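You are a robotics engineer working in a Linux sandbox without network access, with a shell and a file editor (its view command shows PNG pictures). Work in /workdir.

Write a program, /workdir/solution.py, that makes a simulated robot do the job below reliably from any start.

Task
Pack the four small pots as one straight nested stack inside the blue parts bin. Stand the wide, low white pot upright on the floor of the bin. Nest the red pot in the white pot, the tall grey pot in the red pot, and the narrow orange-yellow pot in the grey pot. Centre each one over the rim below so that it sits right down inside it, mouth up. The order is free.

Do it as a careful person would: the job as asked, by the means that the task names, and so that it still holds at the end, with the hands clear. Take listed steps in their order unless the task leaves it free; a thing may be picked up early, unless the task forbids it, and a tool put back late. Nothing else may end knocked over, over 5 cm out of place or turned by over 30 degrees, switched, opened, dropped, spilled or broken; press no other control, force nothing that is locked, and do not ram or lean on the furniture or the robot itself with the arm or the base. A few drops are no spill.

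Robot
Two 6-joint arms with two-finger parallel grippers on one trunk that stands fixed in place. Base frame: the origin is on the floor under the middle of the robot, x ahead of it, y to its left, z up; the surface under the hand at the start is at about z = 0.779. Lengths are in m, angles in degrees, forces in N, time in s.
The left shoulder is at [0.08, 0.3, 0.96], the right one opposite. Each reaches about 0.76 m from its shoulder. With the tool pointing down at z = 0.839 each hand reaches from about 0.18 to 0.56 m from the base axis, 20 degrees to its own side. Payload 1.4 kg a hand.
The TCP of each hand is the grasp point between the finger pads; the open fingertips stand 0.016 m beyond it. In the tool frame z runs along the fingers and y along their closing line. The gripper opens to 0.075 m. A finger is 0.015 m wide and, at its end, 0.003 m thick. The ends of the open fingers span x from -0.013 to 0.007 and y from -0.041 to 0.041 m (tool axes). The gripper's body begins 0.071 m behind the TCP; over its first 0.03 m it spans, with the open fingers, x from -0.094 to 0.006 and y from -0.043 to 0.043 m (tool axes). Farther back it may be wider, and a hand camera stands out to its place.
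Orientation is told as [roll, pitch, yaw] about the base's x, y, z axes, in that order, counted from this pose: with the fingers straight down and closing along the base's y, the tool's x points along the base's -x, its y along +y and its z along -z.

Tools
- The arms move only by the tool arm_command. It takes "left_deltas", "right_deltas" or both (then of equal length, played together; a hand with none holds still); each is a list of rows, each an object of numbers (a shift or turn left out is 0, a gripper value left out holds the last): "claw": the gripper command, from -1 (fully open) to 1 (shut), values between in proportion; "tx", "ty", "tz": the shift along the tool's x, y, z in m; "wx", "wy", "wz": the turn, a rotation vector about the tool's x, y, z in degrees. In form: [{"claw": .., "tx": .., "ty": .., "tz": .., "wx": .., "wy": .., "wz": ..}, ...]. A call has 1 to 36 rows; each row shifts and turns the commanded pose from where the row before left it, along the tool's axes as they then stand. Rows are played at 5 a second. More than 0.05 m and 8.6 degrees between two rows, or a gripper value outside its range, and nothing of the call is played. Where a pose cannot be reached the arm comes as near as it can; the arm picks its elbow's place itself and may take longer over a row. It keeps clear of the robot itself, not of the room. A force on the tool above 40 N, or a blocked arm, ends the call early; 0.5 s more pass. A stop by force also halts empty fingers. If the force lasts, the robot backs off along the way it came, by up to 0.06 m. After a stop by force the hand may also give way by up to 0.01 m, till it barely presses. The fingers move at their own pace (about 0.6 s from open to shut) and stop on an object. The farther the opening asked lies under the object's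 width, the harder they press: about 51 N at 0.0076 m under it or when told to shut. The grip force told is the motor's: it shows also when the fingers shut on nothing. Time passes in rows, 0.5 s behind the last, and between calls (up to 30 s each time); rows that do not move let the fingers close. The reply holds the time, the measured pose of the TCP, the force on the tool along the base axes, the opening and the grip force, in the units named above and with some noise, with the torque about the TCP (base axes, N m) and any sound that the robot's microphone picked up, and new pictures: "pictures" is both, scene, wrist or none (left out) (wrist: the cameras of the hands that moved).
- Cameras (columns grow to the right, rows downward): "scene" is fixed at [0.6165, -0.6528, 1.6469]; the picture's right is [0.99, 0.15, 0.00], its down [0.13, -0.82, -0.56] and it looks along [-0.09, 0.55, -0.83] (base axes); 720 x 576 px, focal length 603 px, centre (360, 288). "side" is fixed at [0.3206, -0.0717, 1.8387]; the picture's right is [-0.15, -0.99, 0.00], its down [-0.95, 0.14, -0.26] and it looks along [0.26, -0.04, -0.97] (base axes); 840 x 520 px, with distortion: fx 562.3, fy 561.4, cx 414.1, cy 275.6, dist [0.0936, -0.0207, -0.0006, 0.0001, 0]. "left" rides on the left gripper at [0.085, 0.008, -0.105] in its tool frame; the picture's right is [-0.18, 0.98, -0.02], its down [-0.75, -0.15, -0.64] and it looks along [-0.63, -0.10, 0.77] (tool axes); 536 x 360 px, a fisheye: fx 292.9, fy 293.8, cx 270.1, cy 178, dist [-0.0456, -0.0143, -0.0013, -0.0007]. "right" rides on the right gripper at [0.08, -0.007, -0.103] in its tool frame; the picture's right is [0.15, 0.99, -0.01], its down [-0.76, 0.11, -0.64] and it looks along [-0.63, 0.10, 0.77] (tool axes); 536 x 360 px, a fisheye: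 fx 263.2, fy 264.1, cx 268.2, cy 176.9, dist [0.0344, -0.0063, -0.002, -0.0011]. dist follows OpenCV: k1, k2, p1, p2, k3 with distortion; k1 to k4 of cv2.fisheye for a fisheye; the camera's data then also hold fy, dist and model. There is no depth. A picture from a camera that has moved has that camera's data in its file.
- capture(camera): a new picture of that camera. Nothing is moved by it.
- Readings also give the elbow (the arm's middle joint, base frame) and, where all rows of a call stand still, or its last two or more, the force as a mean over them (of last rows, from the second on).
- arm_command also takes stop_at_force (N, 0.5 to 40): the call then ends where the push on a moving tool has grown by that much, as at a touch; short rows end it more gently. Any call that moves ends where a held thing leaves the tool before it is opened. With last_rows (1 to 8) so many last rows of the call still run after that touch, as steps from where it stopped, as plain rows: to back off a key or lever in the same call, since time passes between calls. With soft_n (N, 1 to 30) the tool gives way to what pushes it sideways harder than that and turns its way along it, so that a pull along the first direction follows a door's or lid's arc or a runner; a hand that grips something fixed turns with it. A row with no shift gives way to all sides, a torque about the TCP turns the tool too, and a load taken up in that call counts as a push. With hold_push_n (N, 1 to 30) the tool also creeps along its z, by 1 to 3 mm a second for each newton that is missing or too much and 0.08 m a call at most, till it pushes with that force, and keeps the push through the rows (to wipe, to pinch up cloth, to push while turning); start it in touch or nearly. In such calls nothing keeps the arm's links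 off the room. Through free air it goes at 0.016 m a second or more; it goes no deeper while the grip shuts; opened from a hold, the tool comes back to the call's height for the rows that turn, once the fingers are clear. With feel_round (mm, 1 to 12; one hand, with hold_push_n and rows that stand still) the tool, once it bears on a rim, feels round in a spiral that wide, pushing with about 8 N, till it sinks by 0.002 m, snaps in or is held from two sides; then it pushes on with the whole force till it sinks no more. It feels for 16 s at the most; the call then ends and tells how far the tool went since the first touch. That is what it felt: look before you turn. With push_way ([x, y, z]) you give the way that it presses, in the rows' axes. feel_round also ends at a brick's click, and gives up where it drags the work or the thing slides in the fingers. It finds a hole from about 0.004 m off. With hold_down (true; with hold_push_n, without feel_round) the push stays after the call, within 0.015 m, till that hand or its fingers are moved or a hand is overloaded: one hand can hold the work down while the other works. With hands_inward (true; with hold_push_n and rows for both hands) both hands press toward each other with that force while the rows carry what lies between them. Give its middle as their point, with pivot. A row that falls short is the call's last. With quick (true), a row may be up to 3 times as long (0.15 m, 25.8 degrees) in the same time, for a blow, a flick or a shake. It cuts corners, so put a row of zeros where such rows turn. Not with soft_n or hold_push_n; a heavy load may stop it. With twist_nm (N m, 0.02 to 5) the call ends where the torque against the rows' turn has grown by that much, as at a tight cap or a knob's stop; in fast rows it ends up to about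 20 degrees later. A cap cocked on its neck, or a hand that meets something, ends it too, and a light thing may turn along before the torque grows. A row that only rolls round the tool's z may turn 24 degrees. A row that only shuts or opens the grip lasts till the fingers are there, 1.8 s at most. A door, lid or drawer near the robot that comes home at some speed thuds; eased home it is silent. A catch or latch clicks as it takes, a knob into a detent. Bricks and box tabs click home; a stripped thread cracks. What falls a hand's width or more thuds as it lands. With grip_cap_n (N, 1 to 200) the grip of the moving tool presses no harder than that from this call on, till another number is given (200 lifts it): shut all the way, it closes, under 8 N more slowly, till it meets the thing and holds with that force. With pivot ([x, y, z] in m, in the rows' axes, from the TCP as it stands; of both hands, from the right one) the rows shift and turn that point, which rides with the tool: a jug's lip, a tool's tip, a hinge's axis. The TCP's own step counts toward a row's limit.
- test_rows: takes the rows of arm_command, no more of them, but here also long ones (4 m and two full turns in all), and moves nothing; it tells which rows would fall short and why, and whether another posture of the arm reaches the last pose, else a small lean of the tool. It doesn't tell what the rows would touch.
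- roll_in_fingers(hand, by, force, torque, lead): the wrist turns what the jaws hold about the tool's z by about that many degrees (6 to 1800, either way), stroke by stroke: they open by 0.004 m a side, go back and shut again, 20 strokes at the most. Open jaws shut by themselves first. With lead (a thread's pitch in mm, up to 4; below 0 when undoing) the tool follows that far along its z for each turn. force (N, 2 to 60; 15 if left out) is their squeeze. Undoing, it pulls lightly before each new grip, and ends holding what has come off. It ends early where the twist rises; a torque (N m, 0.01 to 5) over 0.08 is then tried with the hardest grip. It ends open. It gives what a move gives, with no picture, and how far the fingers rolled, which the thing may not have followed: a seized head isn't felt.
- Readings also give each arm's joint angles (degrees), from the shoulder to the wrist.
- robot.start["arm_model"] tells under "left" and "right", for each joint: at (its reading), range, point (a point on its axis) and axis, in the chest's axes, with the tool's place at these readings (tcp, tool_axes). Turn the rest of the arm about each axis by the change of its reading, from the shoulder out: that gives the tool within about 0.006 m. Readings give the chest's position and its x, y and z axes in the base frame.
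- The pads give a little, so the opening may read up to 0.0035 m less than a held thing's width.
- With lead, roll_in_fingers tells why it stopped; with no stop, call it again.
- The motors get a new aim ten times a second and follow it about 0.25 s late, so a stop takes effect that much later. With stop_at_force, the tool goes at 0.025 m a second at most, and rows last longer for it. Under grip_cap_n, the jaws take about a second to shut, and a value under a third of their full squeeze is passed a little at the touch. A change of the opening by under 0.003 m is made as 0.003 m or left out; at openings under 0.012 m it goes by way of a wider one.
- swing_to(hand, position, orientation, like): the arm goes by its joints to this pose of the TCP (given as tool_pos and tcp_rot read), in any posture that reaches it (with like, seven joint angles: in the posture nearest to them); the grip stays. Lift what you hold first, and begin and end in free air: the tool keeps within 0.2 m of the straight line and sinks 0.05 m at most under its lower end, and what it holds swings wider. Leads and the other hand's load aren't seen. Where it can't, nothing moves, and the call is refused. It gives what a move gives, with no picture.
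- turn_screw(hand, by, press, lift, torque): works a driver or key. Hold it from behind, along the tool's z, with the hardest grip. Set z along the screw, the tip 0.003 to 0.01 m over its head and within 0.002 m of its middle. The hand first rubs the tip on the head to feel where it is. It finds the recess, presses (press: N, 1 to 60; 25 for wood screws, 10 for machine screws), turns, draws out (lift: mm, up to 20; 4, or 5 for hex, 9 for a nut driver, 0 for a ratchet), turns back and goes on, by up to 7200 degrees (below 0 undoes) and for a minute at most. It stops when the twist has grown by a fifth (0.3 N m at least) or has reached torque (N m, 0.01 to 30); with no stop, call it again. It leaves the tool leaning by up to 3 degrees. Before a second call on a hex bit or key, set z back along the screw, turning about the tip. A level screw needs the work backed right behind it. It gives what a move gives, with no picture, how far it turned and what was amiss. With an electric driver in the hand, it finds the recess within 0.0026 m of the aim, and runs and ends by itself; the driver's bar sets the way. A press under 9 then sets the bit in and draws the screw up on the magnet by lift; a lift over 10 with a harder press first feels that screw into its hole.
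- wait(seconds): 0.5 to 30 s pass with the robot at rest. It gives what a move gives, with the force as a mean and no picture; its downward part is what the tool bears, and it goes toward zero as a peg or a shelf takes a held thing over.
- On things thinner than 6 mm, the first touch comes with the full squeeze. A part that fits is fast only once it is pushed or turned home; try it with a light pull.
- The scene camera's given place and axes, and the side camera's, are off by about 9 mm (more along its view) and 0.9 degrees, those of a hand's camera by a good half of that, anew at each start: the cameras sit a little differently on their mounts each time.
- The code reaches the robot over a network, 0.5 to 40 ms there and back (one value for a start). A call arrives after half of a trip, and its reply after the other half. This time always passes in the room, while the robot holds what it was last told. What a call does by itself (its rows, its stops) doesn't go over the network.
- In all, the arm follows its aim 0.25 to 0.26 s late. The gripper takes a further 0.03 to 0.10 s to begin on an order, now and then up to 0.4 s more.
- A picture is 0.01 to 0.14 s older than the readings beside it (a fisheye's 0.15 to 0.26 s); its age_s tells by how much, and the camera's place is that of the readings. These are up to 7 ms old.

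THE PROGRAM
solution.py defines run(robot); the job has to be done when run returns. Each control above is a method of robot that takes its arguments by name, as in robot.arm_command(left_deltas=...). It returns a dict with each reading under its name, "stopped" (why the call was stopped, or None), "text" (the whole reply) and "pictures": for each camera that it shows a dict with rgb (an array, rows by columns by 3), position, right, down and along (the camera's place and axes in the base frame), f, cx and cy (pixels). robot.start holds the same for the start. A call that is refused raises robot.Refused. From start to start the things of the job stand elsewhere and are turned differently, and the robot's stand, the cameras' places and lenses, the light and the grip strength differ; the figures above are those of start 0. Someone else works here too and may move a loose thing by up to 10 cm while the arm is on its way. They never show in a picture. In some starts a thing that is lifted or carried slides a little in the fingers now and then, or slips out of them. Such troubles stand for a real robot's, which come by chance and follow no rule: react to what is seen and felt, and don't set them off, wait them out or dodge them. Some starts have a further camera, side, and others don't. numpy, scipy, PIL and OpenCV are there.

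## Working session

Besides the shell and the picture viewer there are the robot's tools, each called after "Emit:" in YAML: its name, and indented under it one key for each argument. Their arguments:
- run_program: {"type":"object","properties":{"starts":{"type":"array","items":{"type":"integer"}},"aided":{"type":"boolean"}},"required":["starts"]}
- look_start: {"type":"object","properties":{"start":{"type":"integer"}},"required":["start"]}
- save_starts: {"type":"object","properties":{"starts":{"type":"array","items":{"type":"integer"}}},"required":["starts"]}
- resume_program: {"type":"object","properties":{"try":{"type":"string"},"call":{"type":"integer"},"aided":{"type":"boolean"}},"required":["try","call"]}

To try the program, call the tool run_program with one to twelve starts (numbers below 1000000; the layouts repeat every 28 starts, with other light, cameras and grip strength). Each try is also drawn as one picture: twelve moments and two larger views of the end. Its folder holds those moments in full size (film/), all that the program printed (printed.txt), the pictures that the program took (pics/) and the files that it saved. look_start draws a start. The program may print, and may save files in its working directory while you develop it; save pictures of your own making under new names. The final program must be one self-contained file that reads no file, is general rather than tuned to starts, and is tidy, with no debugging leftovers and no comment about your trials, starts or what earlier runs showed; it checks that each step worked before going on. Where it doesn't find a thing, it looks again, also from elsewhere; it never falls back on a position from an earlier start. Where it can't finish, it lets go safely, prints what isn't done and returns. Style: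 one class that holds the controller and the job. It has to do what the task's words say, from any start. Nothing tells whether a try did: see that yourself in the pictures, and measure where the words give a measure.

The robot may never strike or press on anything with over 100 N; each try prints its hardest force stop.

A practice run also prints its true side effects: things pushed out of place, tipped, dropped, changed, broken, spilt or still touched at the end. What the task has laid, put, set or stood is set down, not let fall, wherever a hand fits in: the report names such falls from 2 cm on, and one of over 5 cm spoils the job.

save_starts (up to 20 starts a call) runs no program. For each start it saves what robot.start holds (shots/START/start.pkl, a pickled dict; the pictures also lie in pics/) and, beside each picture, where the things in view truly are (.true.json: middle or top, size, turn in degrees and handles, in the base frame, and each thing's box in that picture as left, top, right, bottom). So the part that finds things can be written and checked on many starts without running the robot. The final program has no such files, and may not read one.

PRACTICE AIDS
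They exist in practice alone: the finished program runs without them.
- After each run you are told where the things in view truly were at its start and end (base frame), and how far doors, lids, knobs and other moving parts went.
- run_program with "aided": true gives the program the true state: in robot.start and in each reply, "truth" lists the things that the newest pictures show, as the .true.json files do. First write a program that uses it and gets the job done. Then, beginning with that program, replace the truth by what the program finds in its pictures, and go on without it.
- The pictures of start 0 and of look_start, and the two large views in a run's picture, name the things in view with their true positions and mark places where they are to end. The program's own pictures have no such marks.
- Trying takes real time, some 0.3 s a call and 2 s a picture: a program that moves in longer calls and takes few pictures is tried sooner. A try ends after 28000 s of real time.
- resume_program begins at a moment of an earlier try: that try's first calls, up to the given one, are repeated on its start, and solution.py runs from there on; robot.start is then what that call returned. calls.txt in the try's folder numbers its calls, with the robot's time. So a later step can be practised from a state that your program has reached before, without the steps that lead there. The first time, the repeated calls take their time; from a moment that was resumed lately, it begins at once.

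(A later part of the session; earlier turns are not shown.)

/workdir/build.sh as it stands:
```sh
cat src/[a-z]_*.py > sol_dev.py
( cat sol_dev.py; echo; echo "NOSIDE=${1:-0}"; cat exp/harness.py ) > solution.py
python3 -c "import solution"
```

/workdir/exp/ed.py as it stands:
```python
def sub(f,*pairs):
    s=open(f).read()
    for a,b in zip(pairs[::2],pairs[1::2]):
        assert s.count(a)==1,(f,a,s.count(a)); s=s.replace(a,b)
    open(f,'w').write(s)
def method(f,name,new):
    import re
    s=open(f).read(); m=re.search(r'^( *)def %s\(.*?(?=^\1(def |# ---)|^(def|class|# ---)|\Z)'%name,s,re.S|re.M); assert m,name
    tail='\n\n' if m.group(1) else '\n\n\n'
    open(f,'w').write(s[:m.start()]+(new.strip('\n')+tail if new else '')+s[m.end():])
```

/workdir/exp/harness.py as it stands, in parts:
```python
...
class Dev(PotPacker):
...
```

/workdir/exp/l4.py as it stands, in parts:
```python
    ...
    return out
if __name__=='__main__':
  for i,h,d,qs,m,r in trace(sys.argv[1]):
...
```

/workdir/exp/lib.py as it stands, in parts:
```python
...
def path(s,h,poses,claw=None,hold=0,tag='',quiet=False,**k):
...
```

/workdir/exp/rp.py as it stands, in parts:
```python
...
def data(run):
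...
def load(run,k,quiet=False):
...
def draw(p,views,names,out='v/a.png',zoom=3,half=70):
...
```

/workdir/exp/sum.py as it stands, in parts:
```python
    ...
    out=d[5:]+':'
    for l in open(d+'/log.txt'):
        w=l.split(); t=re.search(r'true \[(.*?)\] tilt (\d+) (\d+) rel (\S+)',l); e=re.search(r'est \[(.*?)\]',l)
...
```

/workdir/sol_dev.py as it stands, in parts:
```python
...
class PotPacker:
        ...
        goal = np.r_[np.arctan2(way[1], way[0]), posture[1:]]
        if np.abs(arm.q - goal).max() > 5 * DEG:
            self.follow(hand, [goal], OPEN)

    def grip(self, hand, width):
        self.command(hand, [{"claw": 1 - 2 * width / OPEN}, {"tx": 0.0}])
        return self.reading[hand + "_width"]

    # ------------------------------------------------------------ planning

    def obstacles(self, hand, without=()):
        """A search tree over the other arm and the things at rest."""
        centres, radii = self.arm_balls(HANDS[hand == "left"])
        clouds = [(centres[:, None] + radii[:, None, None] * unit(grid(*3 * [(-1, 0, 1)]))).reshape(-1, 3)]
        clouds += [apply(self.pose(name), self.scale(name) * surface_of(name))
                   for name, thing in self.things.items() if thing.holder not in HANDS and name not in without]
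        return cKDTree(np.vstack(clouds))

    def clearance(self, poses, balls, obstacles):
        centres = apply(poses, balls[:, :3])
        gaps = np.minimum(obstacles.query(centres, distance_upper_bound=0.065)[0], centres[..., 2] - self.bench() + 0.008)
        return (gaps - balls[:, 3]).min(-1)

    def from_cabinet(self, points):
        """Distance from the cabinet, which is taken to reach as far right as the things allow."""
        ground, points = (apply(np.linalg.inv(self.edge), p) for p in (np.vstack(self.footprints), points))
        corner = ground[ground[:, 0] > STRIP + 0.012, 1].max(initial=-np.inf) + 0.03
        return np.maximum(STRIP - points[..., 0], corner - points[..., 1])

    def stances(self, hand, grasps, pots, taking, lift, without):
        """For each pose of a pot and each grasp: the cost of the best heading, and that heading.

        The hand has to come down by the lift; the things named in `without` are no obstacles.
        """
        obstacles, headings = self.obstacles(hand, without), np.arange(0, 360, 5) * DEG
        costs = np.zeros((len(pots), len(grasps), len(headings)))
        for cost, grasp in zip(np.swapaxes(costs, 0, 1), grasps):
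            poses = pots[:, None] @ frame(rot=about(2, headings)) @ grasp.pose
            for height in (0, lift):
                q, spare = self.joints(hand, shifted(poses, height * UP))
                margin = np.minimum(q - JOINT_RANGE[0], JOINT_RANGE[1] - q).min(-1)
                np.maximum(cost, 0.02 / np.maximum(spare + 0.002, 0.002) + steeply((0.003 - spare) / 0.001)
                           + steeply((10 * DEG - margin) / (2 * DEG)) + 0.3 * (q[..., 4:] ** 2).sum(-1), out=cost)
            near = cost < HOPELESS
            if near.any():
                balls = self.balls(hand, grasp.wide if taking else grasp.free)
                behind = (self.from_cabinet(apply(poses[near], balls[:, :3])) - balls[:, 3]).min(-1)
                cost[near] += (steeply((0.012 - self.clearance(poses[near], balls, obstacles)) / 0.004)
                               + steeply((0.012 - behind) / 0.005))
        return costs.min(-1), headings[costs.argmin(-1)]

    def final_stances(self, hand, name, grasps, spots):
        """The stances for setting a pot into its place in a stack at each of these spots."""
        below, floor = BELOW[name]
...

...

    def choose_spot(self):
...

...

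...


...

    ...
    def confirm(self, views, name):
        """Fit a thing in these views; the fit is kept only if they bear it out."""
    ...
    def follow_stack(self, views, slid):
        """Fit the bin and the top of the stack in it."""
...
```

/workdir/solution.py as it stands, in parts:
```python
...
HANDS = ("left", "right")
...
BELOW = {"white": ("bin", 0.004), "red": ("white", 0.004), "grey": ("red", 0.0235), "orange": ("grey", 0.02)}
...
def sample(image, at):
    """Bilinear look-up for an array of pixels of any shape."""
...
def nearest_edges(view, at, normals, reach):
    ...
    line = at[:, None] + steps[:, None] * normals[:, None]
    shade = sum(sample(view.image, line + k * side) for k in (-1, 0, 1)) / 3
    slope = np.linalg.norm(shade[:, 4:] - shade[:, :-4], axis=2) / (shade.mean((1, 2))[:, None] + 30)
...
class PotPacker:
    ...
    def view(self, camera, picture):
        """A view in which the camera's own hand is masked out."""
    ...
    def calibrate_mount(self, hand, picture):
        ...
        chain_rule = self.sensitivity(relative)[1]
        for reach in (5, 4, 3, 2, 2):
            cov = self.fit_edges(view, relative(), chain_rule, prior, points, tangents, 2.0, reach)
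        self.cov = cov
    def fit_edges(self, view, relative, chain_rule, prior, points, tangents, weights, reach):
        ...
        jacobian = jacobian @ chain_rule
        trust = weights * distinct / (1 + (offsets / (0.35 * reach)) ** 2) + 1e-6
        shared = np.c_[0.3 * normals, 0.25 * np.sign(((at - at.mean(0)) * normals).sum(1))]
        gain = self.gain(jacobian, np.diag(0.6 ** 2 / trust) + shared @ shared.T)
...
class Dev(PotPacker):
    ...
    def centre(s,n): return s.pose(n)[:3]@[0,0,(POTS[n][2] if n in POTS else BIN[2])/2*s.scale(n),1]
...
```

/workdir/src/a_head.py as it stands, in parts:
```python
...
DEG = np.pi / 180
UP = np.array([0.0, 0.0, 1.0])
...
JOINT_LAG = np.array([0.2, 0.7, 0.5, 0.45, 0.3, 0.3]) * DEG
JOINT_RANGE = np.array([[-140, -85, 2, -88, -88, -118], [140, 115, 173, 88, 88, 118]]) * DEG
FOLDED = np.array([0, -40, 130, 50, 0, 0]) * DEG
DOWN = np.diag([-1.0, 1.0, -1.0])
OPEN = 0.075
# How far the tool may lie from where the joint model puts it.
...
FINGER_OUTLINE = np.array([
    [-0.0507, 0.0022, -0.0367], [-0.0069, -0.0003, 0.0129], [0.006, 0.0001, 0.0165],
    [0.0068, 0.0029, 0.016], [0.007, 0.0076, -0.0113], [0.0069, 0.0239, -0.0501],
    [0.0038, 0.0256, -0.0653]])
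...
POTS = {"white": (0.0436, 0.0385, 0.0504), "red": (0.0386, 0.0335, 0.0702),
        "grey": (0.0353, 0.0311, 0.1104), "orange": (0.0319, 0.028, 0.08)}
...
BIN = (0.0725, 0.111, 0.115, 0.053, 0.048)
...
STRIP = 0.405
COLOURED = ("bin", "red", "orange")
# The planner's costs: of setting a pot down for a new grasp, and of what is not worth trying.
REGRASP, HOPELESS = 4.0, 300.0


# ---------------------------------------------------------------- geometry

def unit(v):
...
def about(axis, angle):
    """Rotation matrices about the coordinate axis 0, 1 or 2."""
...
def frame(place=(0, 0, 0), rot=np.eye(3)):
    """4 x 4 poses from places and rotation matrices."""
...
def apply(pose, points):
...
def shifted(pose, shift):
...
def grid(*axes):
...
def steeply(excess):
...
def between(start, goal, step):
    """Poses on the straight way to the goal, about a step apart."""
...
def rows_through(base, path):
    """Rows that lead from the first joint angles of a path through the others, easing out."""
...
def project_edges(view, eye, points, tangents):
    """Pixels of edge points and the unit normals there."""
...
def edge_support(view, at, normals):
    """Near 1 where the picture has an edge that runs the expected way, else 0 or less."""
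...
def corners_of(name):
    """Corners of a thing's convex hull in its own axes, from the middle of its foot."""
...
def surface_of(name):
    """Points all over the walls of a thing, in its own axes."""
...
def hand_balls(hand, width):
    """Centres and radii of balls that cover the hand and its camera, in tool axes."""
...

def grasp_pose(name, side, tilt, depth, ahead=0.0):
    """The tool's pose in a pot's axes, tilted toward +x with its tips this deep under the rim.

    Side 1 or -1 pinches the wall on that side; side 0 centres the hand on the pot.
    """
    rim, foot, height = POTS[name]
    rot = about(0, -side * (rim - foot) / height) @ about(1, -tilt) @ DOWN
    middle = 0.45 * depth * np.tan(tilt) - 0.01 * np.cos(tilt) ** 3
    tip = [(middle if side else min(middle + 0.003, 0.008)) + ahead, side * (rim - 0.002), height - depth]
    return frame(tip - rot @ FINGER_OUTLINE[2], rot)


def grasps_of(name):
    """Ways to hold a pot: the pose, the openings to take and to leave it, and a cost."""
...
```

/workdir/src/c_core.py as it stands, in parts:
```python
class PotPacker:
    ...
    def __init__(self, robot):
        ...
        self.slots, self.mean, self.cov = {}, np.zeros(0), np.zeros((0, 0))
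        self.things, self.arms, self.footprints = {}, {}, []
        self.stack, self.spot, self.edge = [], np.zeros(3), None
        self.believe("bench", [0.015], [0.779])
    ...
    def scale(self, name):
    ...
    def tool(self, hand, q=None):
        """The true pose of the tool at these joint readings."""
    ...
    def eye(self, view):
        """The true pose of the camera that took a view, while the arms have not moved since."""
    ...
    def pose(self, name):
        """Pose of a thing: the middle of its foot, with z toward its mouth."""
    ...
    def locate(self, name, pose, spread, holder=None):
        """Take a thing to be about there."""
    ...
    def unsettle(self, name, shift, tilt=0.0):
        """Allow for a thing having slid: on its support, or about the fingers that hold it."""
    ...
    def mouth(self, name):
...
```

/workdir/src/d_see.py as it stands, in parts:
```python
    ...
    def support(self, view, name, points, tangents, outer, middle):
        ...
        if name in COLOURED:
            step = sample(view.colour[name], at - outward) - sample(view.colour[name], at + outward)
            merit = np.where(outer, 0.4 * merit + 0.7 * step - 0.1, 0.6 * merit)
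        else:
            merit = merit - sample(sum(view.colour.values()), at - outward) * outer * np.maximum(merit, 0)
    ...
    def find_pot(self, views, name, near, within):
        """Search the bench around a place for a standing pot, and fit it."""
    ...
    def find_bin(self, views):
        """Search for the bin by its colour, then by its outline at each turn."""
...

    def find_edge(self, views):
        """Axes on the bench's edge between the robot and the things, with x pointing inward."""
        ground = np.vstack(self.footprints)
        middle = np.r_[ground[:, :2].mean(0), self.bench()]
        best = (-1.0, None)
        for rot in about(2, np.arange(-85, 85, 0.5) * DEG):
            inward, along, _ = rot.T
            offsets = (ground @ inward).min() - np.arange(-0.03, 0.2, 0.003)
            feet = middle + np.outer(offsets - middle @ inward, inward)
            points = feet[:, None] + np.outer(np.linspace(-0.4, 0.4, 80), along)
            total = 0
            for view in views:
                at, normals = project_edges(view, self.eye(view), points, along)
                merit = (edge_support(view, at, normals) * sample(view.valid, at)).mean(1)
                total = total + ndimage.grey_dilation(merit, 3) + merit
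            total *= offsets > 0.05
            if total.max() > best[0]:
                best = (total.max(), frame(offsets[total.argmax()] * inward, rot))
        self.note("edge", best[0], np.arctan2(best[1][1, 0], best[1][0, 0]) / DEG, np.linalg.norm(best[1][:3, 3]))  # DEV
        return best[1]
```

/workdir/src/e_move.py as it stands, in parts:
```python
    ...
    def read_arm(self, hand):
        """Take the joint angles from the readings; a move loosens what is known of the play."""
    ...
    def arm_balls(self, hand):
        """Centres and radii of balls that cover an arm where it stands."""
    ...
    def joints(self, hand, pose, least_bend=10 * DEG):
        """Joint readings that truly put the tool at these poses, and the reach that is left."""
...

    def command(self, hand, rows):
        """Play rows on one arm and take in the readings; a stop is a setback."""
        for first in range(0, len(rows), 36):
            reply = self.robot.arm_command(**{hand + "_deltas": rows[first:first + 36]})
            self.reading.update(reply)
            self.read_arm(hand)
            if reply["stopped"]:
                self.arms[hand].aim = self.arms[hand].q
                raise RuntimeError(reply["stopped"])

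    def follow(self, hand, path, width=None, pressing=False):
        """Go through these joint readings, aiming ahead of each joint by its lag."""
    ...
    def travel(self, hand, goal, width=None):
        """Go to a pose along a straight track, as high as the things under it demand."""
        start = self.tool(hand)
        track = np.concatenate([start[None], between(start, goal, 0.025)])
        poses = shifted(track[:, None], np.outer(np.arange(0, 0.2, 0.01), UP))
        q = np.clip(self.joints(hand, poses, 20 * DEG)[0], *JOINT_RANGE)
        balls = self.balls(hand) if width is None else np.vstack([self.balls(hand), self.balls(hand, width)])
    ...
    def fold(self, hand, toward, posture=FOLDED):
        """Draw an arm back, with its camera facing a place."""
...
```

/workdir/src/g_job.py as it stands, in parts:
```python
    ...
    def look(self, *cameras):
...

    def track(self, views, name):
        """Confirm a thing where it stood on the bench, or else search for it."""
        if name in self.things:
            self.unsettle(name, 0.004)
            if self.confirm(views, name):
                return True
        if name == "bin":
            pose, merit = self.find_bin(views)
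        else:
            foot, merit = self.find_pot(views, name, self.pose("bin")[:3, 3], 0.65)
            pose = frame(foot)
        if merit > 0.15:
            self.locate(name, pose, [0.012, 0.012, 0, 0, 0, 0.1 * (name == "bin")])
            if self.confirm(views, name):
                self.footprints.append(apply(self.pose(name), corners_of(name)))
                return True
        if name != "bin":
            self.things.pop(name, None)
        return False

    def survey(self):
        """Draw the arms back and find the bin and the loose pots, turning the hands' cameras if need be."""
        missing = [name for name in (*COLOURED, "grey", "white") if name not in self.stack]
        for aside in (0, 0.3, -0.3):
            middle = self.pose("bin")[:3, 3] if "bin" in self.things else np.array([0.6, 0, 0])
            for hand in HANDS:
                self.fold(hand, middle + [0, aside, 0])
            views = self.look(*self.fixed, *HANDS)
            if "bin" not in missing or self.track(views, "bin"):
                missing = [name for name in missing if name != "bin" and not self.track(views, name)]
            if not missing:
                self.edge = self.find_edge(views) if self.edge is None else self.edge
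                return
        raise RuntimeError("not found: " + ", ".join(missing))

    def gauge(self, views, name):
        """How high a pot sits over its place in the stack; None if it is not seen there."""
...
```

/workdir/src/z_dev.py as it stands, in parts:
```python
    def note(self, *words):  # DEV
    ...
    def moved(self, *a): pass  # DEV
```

```bash
cd /workdir && export OMP_NUM_THREADS=1 && python3 - <<'E'
import sys; sys.path[:0]=['exp']
from rp import *
ims=[]
for run,k in (('011_start11',21),('011_start9',21)):
    p,views,T=load(run,k)
    p.unsettle('grey',.002,3*DEG); p.follow_stack(views,.0005); p.confirm(views,'grey')
    draw(p,views,['grey','red'],zoom=3,half=75); ims.append(cv2.imread('v/a.png'))
    print([p.scale(n) for n in POTS])
cv2.imwrite('v/a.png',np.vstack(ims))
E
```

```text
    fit right bin 0.98 110 0.34
    fit scene bin 0.98 146 0.92
    fit side bin 0.95 82 0.77
    fit left bin 0.99 94 0.81
      chk bin ri+ sc+ si+ le+ err [-6.9  1.9 -0.4] tilt 0.0/0
    fit scene red 0.44 27 0.3
    fit side red 0.31 31 0.61
    fit left red 0.48 18 0.27
      chk red ri. sc+ siX le+ err [-6.   1.9  0.8] tilt 1.2/0
    fit right grey 0.9 65 0.59
    fit scene grey 0.88 84 0.9
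    fit side grey 0.87 52 0.84
    fit left grey 0.51 38 0.56
      chk grey ri+ sc+ si+ le+ err [-8.4  1.6 -0.7] tilt 0.3/0
[np.float64(1.0099196770604881), np.float64(1.007162266807693), np.float64(0.9951062239463946), np.float64(0.9901778382148784)]
    fit right bin 0.78 89 0.38
    fit scene bin 0.98 105 0.79
    fit side bin 0.84 84 0.72
    fit left bin 0.9 72 0.89
      chk bin ri+ sc+ si+ le+ err [-11.4  -1.7  -3.7] tilt 0.0/0
    fit scene red 0.58 41 0.57
      chk red ri. sc+ si. le. err [-11.   -1.2  -2. ] tilt 1.6/0
    fit right grey 0.92 102 0.67
    fit scene grey 0.91 39 0.51
    fit left grey 0.36 33 0.74
      chk grey ri+ sc+ si. leX err [-11.7  -1.9  -4.2] tilt 0.3/1
[np.float64(1.0165596528771776), np.float64(1.0066522369827045), np.float64(0.996922599941124), np.float64(0.997166028775892)]
```

View /workdir/v/a.png

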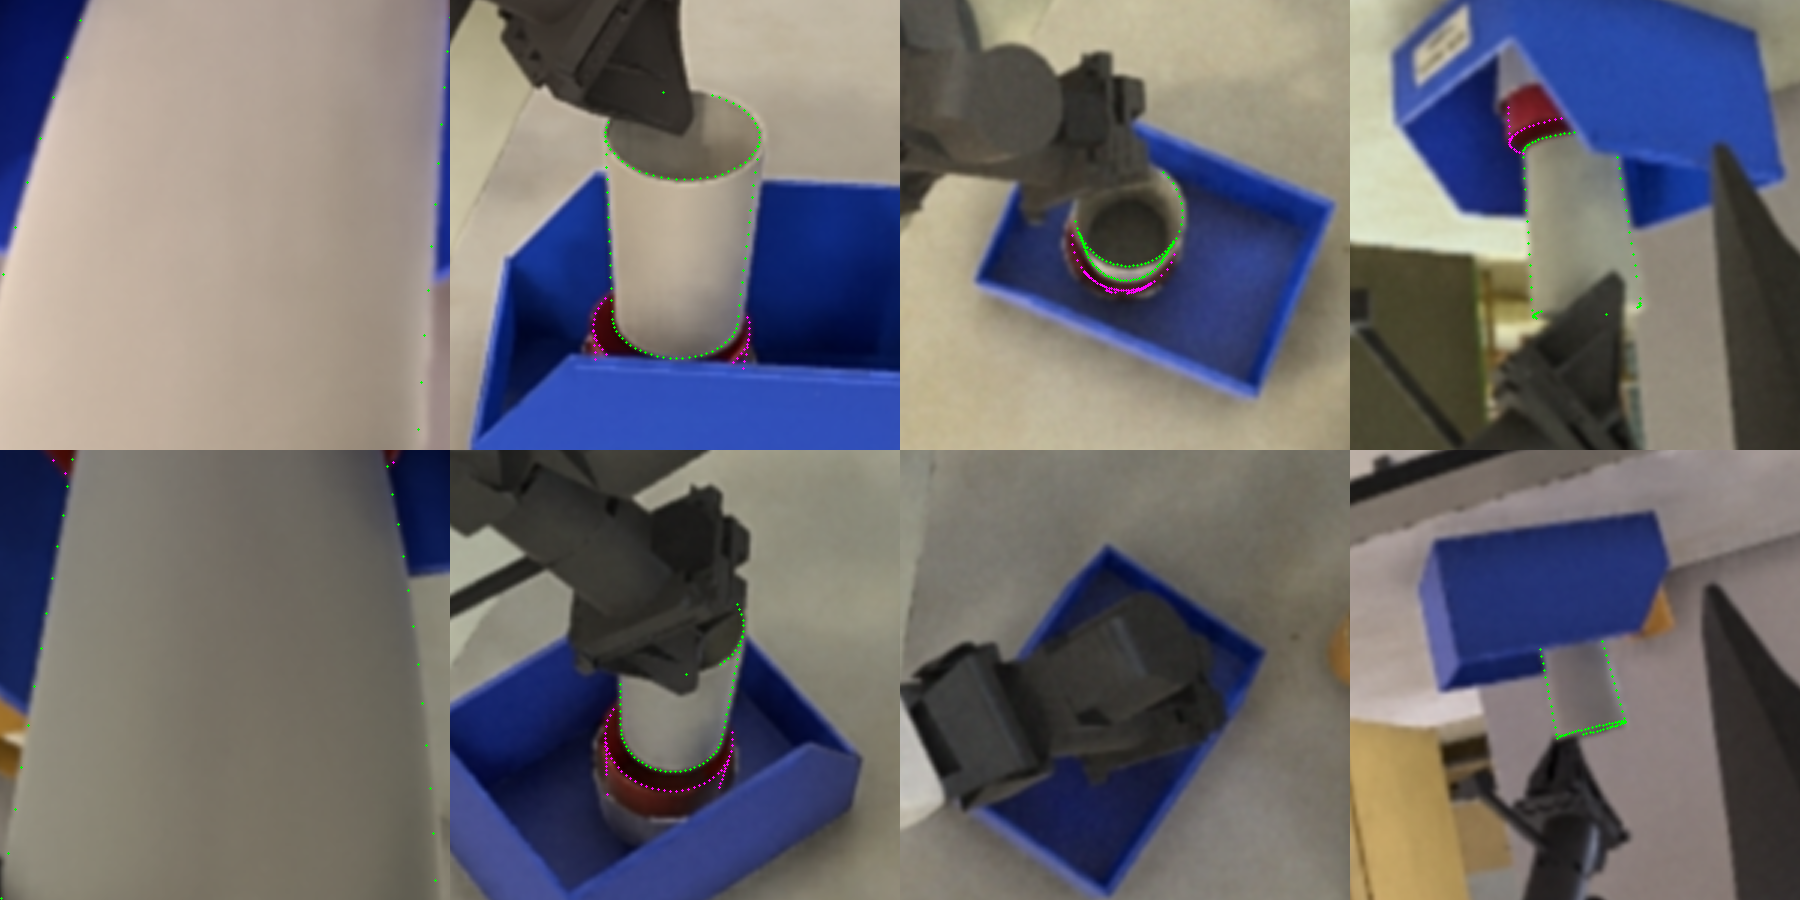

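```bash
cd /workdir && export OMP_NUM_THREADS=1 && cat > exp/b1.py <<'E'
"""benchmark: relative error held-vs-below over recorded nest looks"""
import sys,os; sys.path[:0]=['exp']
from rp import *
import solution as S
def cases(pref):
    for d in sorted(glob.glob(f'runs/{pref}_start*')):
        seen={}
        for l in open(d+'/log.txt'):
            if ' LOOK ' in l and l.rstrip().endswith('watch nest'):
                k=int(l.split()[2]); th=data(d[5:])[1][k][2]['things']; n=[a for a in th if th[a].holder in HANDS][0]
                seen[n]=seen.get(n,0)+1
                if seen[n]==2: yield d[5:],k,n
def bench(tag,pref='011',drop=()):
    E={n:[] for n in POTS}
    for run,k,n in cases(pref):
        p,views,T=load(run,k,True); b=BELOW[n][0]; views=[v for v in views if v.name not in drop]
        p.unsettle(n,.002,3*DEG); p.follow_stack(views,.003); p.confirm(views,n)
        E[n].append((p.centre(n)-p.centre(b)-np.array(T[n]['centre'])+T[b]['centre'])*1e3)
    print(tag.ljust(14),*[f"| {n} rms {np.sqrt(np.mean(np.square(e),0)).round(2)} mz {np.mean(e,0)[2]:.1f} max {np.linalg.norm(np.array(e)[:,:2],axis=1).max():.1f}" for n,e in E.items() if e],flush=True)
def variant(*pairs):
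    s=open('solution.py').read()
    for a,b in zip(pairs[::2],pairs[1::2]):
        assert a in s,a; s=s.replace(a,b)
    import rp; g={}; exec(s,g); rp.Dev=g['Dev']
if __name__=='__main__':
    V={'base':(),
    'gamma':("shade = sum(sample(view.image, line + k * side) for k in (-1, 0, 1)) / 3","shade = sum(sample(view.image, line + k * side) for k in (-1, 0, 1)) / 3; shade = shade**2/(2*shade.mean((1,2),keepdims=True)+1)"),
    'dil.6':("0.25 * np.sign(((at","0.6 * np.sign(((at"),
    'rob1.2':("(0.35 * reach)","(0.3 * reach+0.6)"),
    'reach3':("(5, 4, 3, 2, 2):\n            edges","(5, 4, 3, 3, 3):\n            edges"),
    }
    V['all']=sum(V.values(),())
    for k in sys.argv[1:]: variant(*V[k]); bench(k)
E
(python3 exp/b1.py base gamma dil.6 > o1 2>&1 &  python3 exp/b1.py rob1.2 reach3 all > o2 2>&1; wait); cat o1 o2
```

```text
base           | red rms [0.65 1.21 1.17] mz -1.0 max 3.4 | grey rms [1.04 1.36 2.79] mz -2.7 max 3.7 | orange rms [1.08 0.76 1.21] mz -0.9 max 2.2
gamma          | red rms [0.52 0.97 1.15] mz -1.1 max 2.6 | grey rms [1.17 1.1  2.81] mz -2.7 max 3.1 | orange rms [1.17 0.75 1.01] mz -0.8 max 2.4
dil.6          | red rms [0.68 1.1  1.32] mz -1.1 max 2.3 | grey rms [0.84 1.23 2.71] mz -2.6 max 3.1 | orange rms [1.03 0.77 1.04] mz -0.8 max 1.9
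rob1.2         | red rms [0.61 1.11 1.22] mz -1.0 max 2.9 | grey rms [0.97 1.26 2.73] mz -2.6 max 3.5 | orange rms [1.08 0.75 1.21] mz -0.9 max 2.1
reach3         | red rms [0.54 0.98 1.23] mz -1.1 max 2.3 | grey rms [1.1  1.38 2.74] mz -2.6 max 3.5 | orange rms [1.03 0.68 1.19] mz -0.9 max 2.0
all            | red rms [0.89 0.8  1.47] mz -1.3 max 2.1 | grey rms [1.29 1.13 2.47] mz -2.3 max 2.8 | orange rms [1.06 0.65 0.79] mz -0.6 max 2.2
```

```bash
cd /workdir && export OMP_NUM_THREADS=1 && python3 - <<'E'
import sys; sys.path[:0]=['exp']
from rp import *
for d in sorted(glob.glob('runs/011_start*')):
    log,snaps,_=data(d[5:]); a,b=snaps[0][4],snaps[-1][4]
    p=Dev.__new__(Dev); p.__dict__.update(snaps[-1][2])
    print(d[5:],[round((b[n]['centre'][2]-a[n]['centre'][2])*1e3) for n in POTS],'est',[round((p.pose(n)[2,3]-p.bench())*1e3) for n in POTS],[a[n]['size'] for n in POTS],np.round([p.scale(n) for n in POTS],3))
E
```

```text
011_start1 [4, 8, 31, 51] est [4, 9, 31, 54] [[0.09, 0.086, 0.05], [0.08, 0.076, 0.07], [0.074, 0.07, 0.11], [0.066, 0.063, 0.08]] [1.005 0.998 0.995 0.99 ]
011_start10 [3, 7, 31, 51] est [4, 8, 30, 52] [[0.09, 0.086, 0.05], [0.08, 0.076, 0.07], [0.074, 0.07, 0.11], [0.066, 0.063, 0.08]] [1.011 1.005 0.998 0.997]
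011_start11 [4, 7, 31, 52] est [4, 8, 31, 50] [[0.09, 0.086, 0.05], [0.08, 0.076, 0.07], [0.074, 0.07, 0.11], [0.066, 0.063, 0.08]] [1.009 1.007 1.001 0.996]
011_start12 [3, 7, 30, 50] est [4, 9, 31, 54] [[0.09, 0.086, 0.05], [0.08, 0.076, 0.07], [0.074, 0.07, 0.11], [0.066, 0.063, 0.08]] [1.01  1.001 0.996 0.998]
011_start2 [4, 8, 31, 67] est [4, 8, 31, 66] [[0.09, 0.086, 0.05], [0.08, 0.076, 0.07], [0.074, 0.07, 0.11], [0.066, 0.063, 0.08]] [1.006 1.003 1.009 0.988]
011_start3 [4, 7, 30, 50] est [4, 8, 30, 53] [[0.09, 0.086, 0.05], [0.08, 0.076, 0.07], [0.074, 0.07, 0.11], [0.066, 0.063, 0.08]] [1.003 1.    1.005 0.993]
011_start35 [4, 8, 31, 68] est [4, 8, 31, 65] [[0.09, 0.086, 0.05], [0.08, 0.076, 0.07], [0.074, 0.07, 0.11], [0.066, 0.063, 0.08]] [1.007 1.003 1.005 0.986]
011_start4 [4, 7, 31, 70] est [4, 9, 31, 68] [[0.09, 0.086, 0.05], [0.08, 0.076, 0.07], [0.074, 0.07, 0.11], [0.066, 0.063, 0.08]] [1.006 0.998 1.003 0.995]
011_start5 [4, 8, 30, 51] est [4, 9, 30, 52] [[0.09, 0.086, 0.05], [0.08, 0.076, 0.07], [0.074, 0.07, 0.11], [0.066, 0.063, 0.08]] [1.002 0.997 0.998 0.991]
011_start6 [4, 8, 30, 51] est [4, 8, 32, 52] [[0.09, 0.086, 0.05], [0.08, 0.076, 0.07], [0.074, 0.07, 0.11], [0.066, 0.063, 0.08]] [1.008 1.007 1.003 0.994]
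011_start8 [4, 8, 31, 51] est [4, 9, 31, 53] [[0.09, 0.086, 0.05], [0.08, 0.076, 0.07], [0.074, 0.07, 0.11], [0.066, 0.063, 0.08]] [1.008 1.001 1.004 0.987]
011_start9 [4, 8, 32, 0] est [4, 9, 31, 0] [[0.09, 0.086, 0.05], [0.08, 0.076, 0.07], [0.074, 0.07, 0.11], [0.066, 0.063, 0.08]] [1.018 1.006 0.999 0.995]
```

```bash
cd /workdir && export OMP_NUM_THREADS=1
cp -r src /tmp/src_011 && cat > /tmp/e.py <<'E'
import sys; sys.path[:0]=['exp']
from ed import *
A,C,D,M,P,G=['src/%s.py'%n for n in 'a_head c_core d_see e_move f_plan g_job'.split()]
method(A,'grasp_pose','''
def grasp_pose(name, side, tilt, depth, ahead=0.0):
    """The tool's pose in a pot's axes, tilted toward +x with its tips this deep under the rim.

    Side 1 or -1 pinches the wall on that side; side 0 centres the hand on the pot.
    """
    rim, foot, height = POTS[name]
    rot = about(0, -side * (rim - foot) / height) @ about(1, -tilt) @ DOWN
    middle = 0.45 * depth * np.tan(tilt) - 0.01 * np.cos(tilt) ** 3
    tip = [(middle if side else min(middle + 0.003, 0.008)) + ahead, side * (rim - 0.002), height - depth]
    return frame(tip - rot @ FINGER_OUTLINE[2], rot)
''')
method(A,'grasps_of','''
def grasps_of(name, bare=1.0):
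    """Ways to hold a pot whose wall is bare this far down from the rim.

    Each has the tool's pose and opening for taking the pot and for leaving it, and a cost.
    """
    def add(side, take, wide, leave, free, cost):
        grasps.append(SimpleNamespace(side=side, take=take, wide=wide, leave=leave, free=free, cost=cost))

    grasps, (rim, _, height) = [], POTS[name]
    for tilt in np.array([0, 12, 22, 30, 37, 43, 48, 53, 57, 61, 65, 69, 73, 76]) * DEG:
        steep = (tilt / (55 * DEG)) ** 4
        if name == "orange":
            for short in (0, 0.005, 0.01, 0.015, 0.02) if tilt > 63 * DEG else (0,):
                pose = grasp_pose(name, 0, tilt, min(0.014 + short / 2, bare), -short)
                add(0, pose, OPEN, pose, OPEN, steep + (short / 0.005) ** 2)
        elif tilt < 70 * DEG:
            depth = min(0.016 if name == "white" else 0.019, 0.034 / np.tan(tilt + 1e-6), bare)
            for side in (1, -1):
                pose = grasp_pose(name, side, tilt, depth)
                add(side, pose, 0.026, pose, 0.016, steep)
    # An empty pot that is too far away for these is pinched by its near wall, which tips it.
    for side, lean in itertools.product((1, -1), np.array([40, 48, 55, 61, 66]) * DEG):
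        if name != "orange":
            pose = grasp_pose(name, side, 0, 0.014)
            wide = 0.012 + 0.014 * np.tan(lean)
            hinge = frame([0, side * (rim - 0.002), height])
            take = hinge @ frame(rot=about(0, -side * lean)) @ np.linalg.inv(hinge) @ pose
            add(side, take @ frame([0, side * (wide / 2 - 0.005), 0]), wide, pose, 0.016, 5 + (lean / (50 * DEG)) ** 4)
    return grasps
''')
sub(A,'''FOLDED = np.array([0, -40, 130, 50, 0, 0]) * DEG
''','''FOLDED = np.array([0, -40, 130, 50, 0, 0]) * DEG
LOOKOUT = np.array([0, 10, 65, 80, 0, 0]) * DEG
''','''REGRASP, HOPELESS = 4.0, 300.0
''','''REGRASP, HOPELESS = 4.0, 300.0
HEADINGS = np.arange(0, 360, 4) * DEG
# A pot that sits higher than this over its place has stuck on its way down.
STUCK = 0.008
''')
sub(C,'''self.stack, self.spot, self.edge = [], np.zeros(3), None''','''self.stack, self.spot, self.snags = [], np.zeros(3), []
        self.edge = self.move = None''')
sub(D,"0.25 * np.sign(((at","0.5 * np.sign(((at","(0.35 * reach)","(0.3 * reach + 0.4)",
'''            step = sample(view.colour[name], at - outward) - sample(view.colour[name], at + outward)
            merit = np.where(outer, 0.4 * merit + 0.7 * step - 0.1, 0.6 * merit)
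''','''            inside, outside = sample(view.colour[name], at - outward), sample(view.colour[name], at + outward)
            merit *= np.minimum(0.3 + 2 * (inside + outside), 1)
            merit = np.where(outer, 0.4 * merit + 0.7 * (inside - outside) - 0.1, 0.6 * merit)
''')
method(D,'find_edge','''
    def find_edge(self, views):
        """Put axes on the bench's edge between the robot and the things, with x pointing inward."""
        standing = np.vstack([apply(self.pose(name), corners_of(name)) for name in self.things])
        middle = np.r_[standing[:, :2].mean(0), self.bench()]
        if self.edge is None:
            rots = about(2, np.arange(-85, 85, 0.5) * DEG)
            offsets = (rots[..., 0] @ standing.T).min(1)[:, None] - np.arange(-0.03, 0.2, 0.003)
        else:
            rots = self.edge[:3, :3] @ about(2, np.arange(-3, 3.1, 0.5) * DEG)
            foot = self.edge[:3] @ (np.linalg.solve(self.edge, [*middle, 1]) * [0, 1, 0, 1])
            offsets = (rots[..., 0] @ foot)[:, None] + np.arange(-0.03, 0.031, 0.003)
        total = np.zeros(offsets.shape)
        for row, rot, offset in zip(total, rots, offsets):
            inward, along, _ = rot.T
            feet = middle + np.outer(offset - middle @ inward, inward)
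            points = feet[:, None] + np.outer(np.linspace(-0.4, 0.4, 80), along)
            for view in views:
                at, normals = project_edges(view, self.eye(view), points, along)
                merit = (edge_support(view, at, normals) * sample(view.valid, at)).mean(1)
                row += (ndimage.grey_dilation(merit, 3) + merit) * (offset > 0.05)
        best = np.unravel_index(total.argmax(), total.shape)
        self.edge = frame(offsets[best] * rots[best[0], :, 0], rots[best[0]])
        self.ground = np.vstack([self.ground, apply(np.linalg.inv(self.edge), standing)])
        self.note("edge", total.max(), np.arctan2(self.edge[1, 0], self.edge[0, 0]) / DEG, np.linalg.norm(self.edge[:3, 3]), "deepest", self.ground[:, 0].max())  # DEV
''')
sub(C,"self.things, self.arms, self.footprints = {}, {}, []","self.things, self.arms, self.ground = {}, {}, np.zeros((0, 3))")
method(M,'command','''
    def command(self, hand, rows):
        """Play rows on one arm and take in the readings; a stop is a setback."""
        for first in range(0, len(rows), 36):
            reply = self.robot.arm_command(**{hand + "_deltas": rows[first:first + 36]})
            self.reading.update(reply)
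            self.read_arm(hand)
            if reply["stopped"] or "out of reach" in reply["text"]:
                self.arms[hand].aim = self.arms[hand].q
                raise RuntimeError(reply["stopped"] or f"the {hand} hand fell short")
''')
method(M,'follow','''
    def follow(self, hand, path, width=None):
        """Go through these joint readings, aiming ahead of each joint by its lag."""
        arm = self.arms[hand]
        path = np.vstack([arm.q, np.clip(path, *(JOINT_RANGE + [[DEG], [-DEG]]))])
        lead, aims = arm.aim - arm.q, [arm.aim]
        for q, step in zip(path[1:], np.diff(path, axis=0)):
            moving = np.clip(step / (0.2 * DEG), -1, 1)
            lead = lead + moving * arm.lag - np.abs(moving) * lead
            aims.append(q + lead)
        rows = rows_through(arm.base, np.array(aims))
        if width is not None:
            rows[0]["claw"] = 1 - 2 * width / OPEN
        arm.goal = path[-1]
        self.command(hand, rows + [{"tx": 0.0}])
        self.moved(hand, path, np.array(aims))  # DEV
        miss = np.clip(arm.goal - arm.q, -1.5 * DEG, 1.5 * DEG)
        arm.aim = aims[-1] - 0.4 * miss
        arm.lag = np.clip(arm.lag + 0.07 * moving * miss, 0.3 * JOINT_LAG, 2 * JOINT_LAG)
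''')
method(M,'glide','''
    def glide(self, hand, goal, step=0.012):
        """Go straight to a pose."""
        self.follow(hand, self.joints(hand, between(self.tool(hand), goal, step))[0])
''')
sub(M,'''        poses = shifted(track[:, None], np.outer(np.arange(0, 0.2, 0.01), UP))
''','''        outward = (track[:, :3, 3] - self.arms[hand].base) * [1, 1, 0]
        radius = np.linalg.norm(outward, axis=1, keepdims=True)
        track = shifted(track, unit(outward) * np.maximum(min(radius[0], radius[-1], 0.3) - radius, 0))
        poses = shifted(track[:, None], np.outer(np.arange(0, 0.2, 0.01), UP))
''','"""Go to a pose along a straight track, as high as the things under it demand."""','"""Go to a pose on a track that skirts the shoulder, as high as the things under it demand."""')
open(P,'w').write('''
    # ------------------------------------------------------------ planning

    def obstacles(self, hand, without=()):
        """A search tree over the other arm and the things at rest."""
        centres, radii = self.arm_balls(HANDS[hand == "left"])
        clouds = [(centres[:, None] + radii[:, None, None] * unit(grid(*3 * [(-1, 0, 1)]))).reshape(-1, 3)]
        clouds += [apply(self.pose(name), self.scale(name) * surface_of(name))
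                   for name, thing in self.things.items() if thing.holder not in HANDS and name not in without]
        return cKDTree(np.vstack(clouds))

    def clearance(self, poses, balls, obstacles):
        centres = apply(poses, balls[:, :3])
        gaps = np.minimum(obstacles.query(centres, distance_upper_bound=0.065)[0], centres[..., 2] - self.bench() + 0.008)
        return (gaps - balls[:, 3]).min(-1)

    def from_cabinet(self, poses, balls):
        """Distance from the cabinet, which is taken to reach as far right as the things allow."""
        centres = apply(np.linalg.inv(self.edge) @ poses, balls[:, :3])
        corner = self.ground[self.ground[:, 0] > STRIP + 0.012, 1].max(initial=-np.inf) + 0.03
        return (np.maximum(STRIP - centres[..., 0], corner - centres[..., 1]) - balls[:, 3]).min(-1)

    def stances(self, hand, holds, pots, lift, without):
        """The cost of each pose of a pot, each hold (tool pose and opening) and each heading.

        The hand has to come down by the lift; the things named in `without` are no obstacles.
        """
        obstacles = self.obstacles(hand, without)
        costs = np.zeros((len(pots), len(holds), len(HEADINGS)))
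        for cost, (hold, width) in zip(np.swapaxes(costs, 0, 1), holds):
            poses = pots[:, None] @ frame(rot=about(2, HEADINGS)) @ hold
            for height in (0, lift):
                q, spare = self.joints(hand, shifted(poses, height * UP))
                margin = np.minimum(q - JOINT_RANGE[0], JOINT_RANGE[1] - q).min(-1)
                np.maximum(cost, 0.02 / np.maximum(spare + 0.002, 0.002) + steeply((0.003 - spare) / 0.001)
                           + steeply((10 * DEG - margin) / (2 * DEG)) + 0.3 * (q[..., 4:] ** 2).sum(-1), out=cost)
            near = cost < HOPELESS
            if near.any():
                poses, balls = poses[near], hand_balls(hand, width)
                cost[near] += (steeply((0.012 - self.clearance(poses, balls, obstacles)) / 0.004)
                               + steeply((0.018 - self.from_cabinet(poses, balls)) / 0.007))
                for snag in self.snags:
                    apart = (poses - snag)[:, :3] @ [0, 0, -0.12, 1] / [0.025, 0.025, 0.08]
                    cost[near] += 6 * np.exp(-(apart ** 2).sum(1))
        return costs

    def final_stances(self, hand, name, grasps, spots):
        """The costs of setting a pot into its place in a stack at each of these spots."""
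        below, floor = BELOW[name]
        stack = list(POTS)[:list(POTS).index(name) + 1]
        rest = self.bench() + sum(BELOW[pot][1] for pot in stack)
        entry = rest + (0.03 if below == "bin" else POTS[below][2] - floor + 0.007)
        level = max(rest, entry + 0.007 - POTS[name][2])
        pots = frame(np.c_[spots[:, :2], np.full(len(spots), level)])
        return self.stances(hand, [(g.leave, g.free) for g in grasps], pots, entry - level, stack)

    def pick_stances(self, hand, name, grasps):
        """The costs of taking a pot where it is."""
        without = [name, *self.stack] if self.things[name].holder else [name]
        costs = self.stances(hand, [(g.take, g.wide) for g in grasps], self.pose(name)[None], 0.02, without)
        return costs[0] + [[grasp.cost] for grasp in grasps]

    def choose_spot(self):
        """The place on the bin's floor, in its axes, to which all four pots are brought most easily."""
        room = self.scale("bin") * np.array(BIN[:2]) - POTS["white"][0] - 0.016
        local = grid(np.linspace(-1, 1, 3), np.linspace(-1, 1, 7), [0])
        spots = apply(self.pose("bin"), local * [*room, 0])
        total = 0.7 * (local ** 4).sum(1)
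        for name in POTS:
            grasps = grasps_of(name)
            picks = np.array([self.pick_stances(hand, name, grasps).min(-1) for hand in HANDS])
            finals = np.array([self.final_stances(hand, name, grasps, spots).min(-1) for hand in HANDS])
            total += np.minimum((picks[:, None] + finals).min((0, 2)), picks.min() + 2 * REGRASP + finals.min((0, 2)))
        self.note("spot", local[total.argmin()], total.min())  # DEV
        return local[total.argmin()] * [*room, 0]

    def free_spots(self, name):
        """Places on the bench where a pot can be set down on its way, with a cost for each."""
        along = np.arange(self.ground[:, 1].min() + 0.04, self.ground[:, 1].max() - 0.04, 0.025)
        spots = apply(self.edge, grid(np.arange(0.09, STRIP - 0.06, 0.025), along, [self.bench()]))
        gaps = self.obstacles("left", [name]).query(spots + 0.04 * UP)[0] - POTS[name][0]
        costs = steeply((0.03 - gaps) / 0.008)
        free = costs <= max(6, costs.min())
        return spots[free], costs[free]

    def plan(self, name):
        """The next transfer of a pot toward the stack: straight there, or to a place for a new grasp."""
        grasps, spots = grasps_of(name), self.rest(name)[None]
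        takes = np.array([self.pick_stances(hand, name, grasps) for hand in HANDS])
        leaves = np.array([self.final_stances(hand, name, grasps, spots) for hand in HANDS])
        picks, finals = takes.min(-1)[:, None], leaves.min(-1)
        totals = picks + finals
        if totals.min() > picks.min() + finals.min() + REGRASP:
            stops, costs = self.free_spots(name)
            holds = [(g.leave, min(g.wide, g.free + 0.01)) for g in grasps]
            visits = np.array([self.stances(hand, holds, frame(stops), 0.02, [name]) for hand in HANDS])
            onward = (visits.min(-1) + [grasp.cost for grasp in grasps]
                      + np.minimum(finals, finals.min() + 3 * REGRASP)).min((0, 2))
            totals = np.hstack([totals, picks + visits.min(-1) + (REGRASP + costs + onward)[:, None]])
            leaves, spots = np.hstack([leaves, visits]), np.vstack([spots, stops])
        h, s, g = np.unravel_index(totals.argmin(), totals.shape)
        self.note("plan", name, HANDS[h], "final" if s == 0 else spots[s], "tilt", "%.0f%s" % (np.arccos(-grasps[g].take[2, 2]) / DEG, "tip" * (grasps[g].take is not grasps[g].leave)), "side", grasps[g].side, "gcost %.1f pick %.1f total %.1f direct %.1f" % (grasps[g].cost, picks[h, 0, g], totals.min(), totals[:, 0].min()))  # DEV
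        if totals.min() > HOPELESS:
            raise RuntimeError(f"no hand can bring the {name} pot to the stack")
        return SimpleNamespace(name=name, hand=HANDS[h], grasp=grasps[g], spot=spots[s], final=s == 0,
                               take=HEADINGS[takes[h, g].argmin()], leave=HEADINGS[leaves[h, s, g].argmin()])

    def plan_turn(self, name):
        """How to take a pot that has stuck in the stack, and leave it turned by 20 degrees."""
        bare = max(self.mouth(name)[2] - self.mouth(BELOW[name][0])[2] - 0.002, 0.003)
        grasps = [grasp for grasp in grasps_of(name, bare) if grasp.take is grasp.leave]
        takes = np.array([self.pick_stances(hand, name, grasps) for hand in HANDS])
        totals = takes + np.roll(takes, -5, -1)
        h, g, k = np.unravel_index(totals.argmin(), totals.shape)
        self.note("plan", name, HANDS[h], "TURN", "tilt", round(np.arccos(-grasps[g].take[2, 2]) / DEG), "bare %.4f total %.1f" % (bare, totals.min()))  # DEV
        return SimpleNamespace(name=name, hand=HANDS[h], grasp=grasps[g], final=True,
                               take=HEADINGS[k], leave=HEADINGS[k] + HEADINGS[5])

''')
method(G,'track','''
    def track(self, views, name):
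        """Confirm a thing where it stood on the bench, or else search for it."""
        if name in self.things:
            self.unsettle(name, 0.004)
            if self.confirm(views, name):
                return True
        if name == "bin":
            pose, merit = self.find_bin(views)
        else:
            foot, merit = self.find_pot(views, name, self.pose("bin")[:3, 3], 0.65)
            pose = frame(foot)
        if merit > 0.15:
            self.locate(name, pose, [0.012, 0.012, 0, 0, 0, 0.1 * (name == "bin")])
            if self.confirm(views, name):
                return True
        if name != "bin":
            self.things.pop(name, None)
        return False
''')
method(G,'survey','''
    def survey(self):
        """Draw the arms back and find the bin and the loose pots, from further places if need be."""
        missing = [name for name in (*COLOURED, "grey", "white") if not (name in self.things and self.things[name].holder)]
        for aside, posture in itertools.product((0, 0.3, -0.3), (FOLDED, LOOKOUT)):
            middle = self.pose("bin")[:3, 3] if "bin" in self.things else np.array([0.6, 0, 0])
            for hand in HANDS:
                self.fold(hand, middle + [0, aside, 0], posture)
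            views = self.look(*self.fixed, *HANDS)
            if "bin" not in missing or self.track(views, "bin"):
                missing = [name for name in missing if name != "bin" and not self.track(views, name)]
                self.find_edge(views)
            if not missing:
                return
        raise RuntimeError("not found: " + ", ".join(missing))
''')
E
python3 /tmp/e.py; sed -n '/def gauge/,$p' src/g_job.py | head -5
```

```text
    def gauge(self, views, name):
        """How high a pot sits over its place in the stack; None if it is not seen there."""
        rest, merits = self.rest(name), []
        heights = np.arange(-0.006, 0.07, 0.002)
        for height in heights:
```

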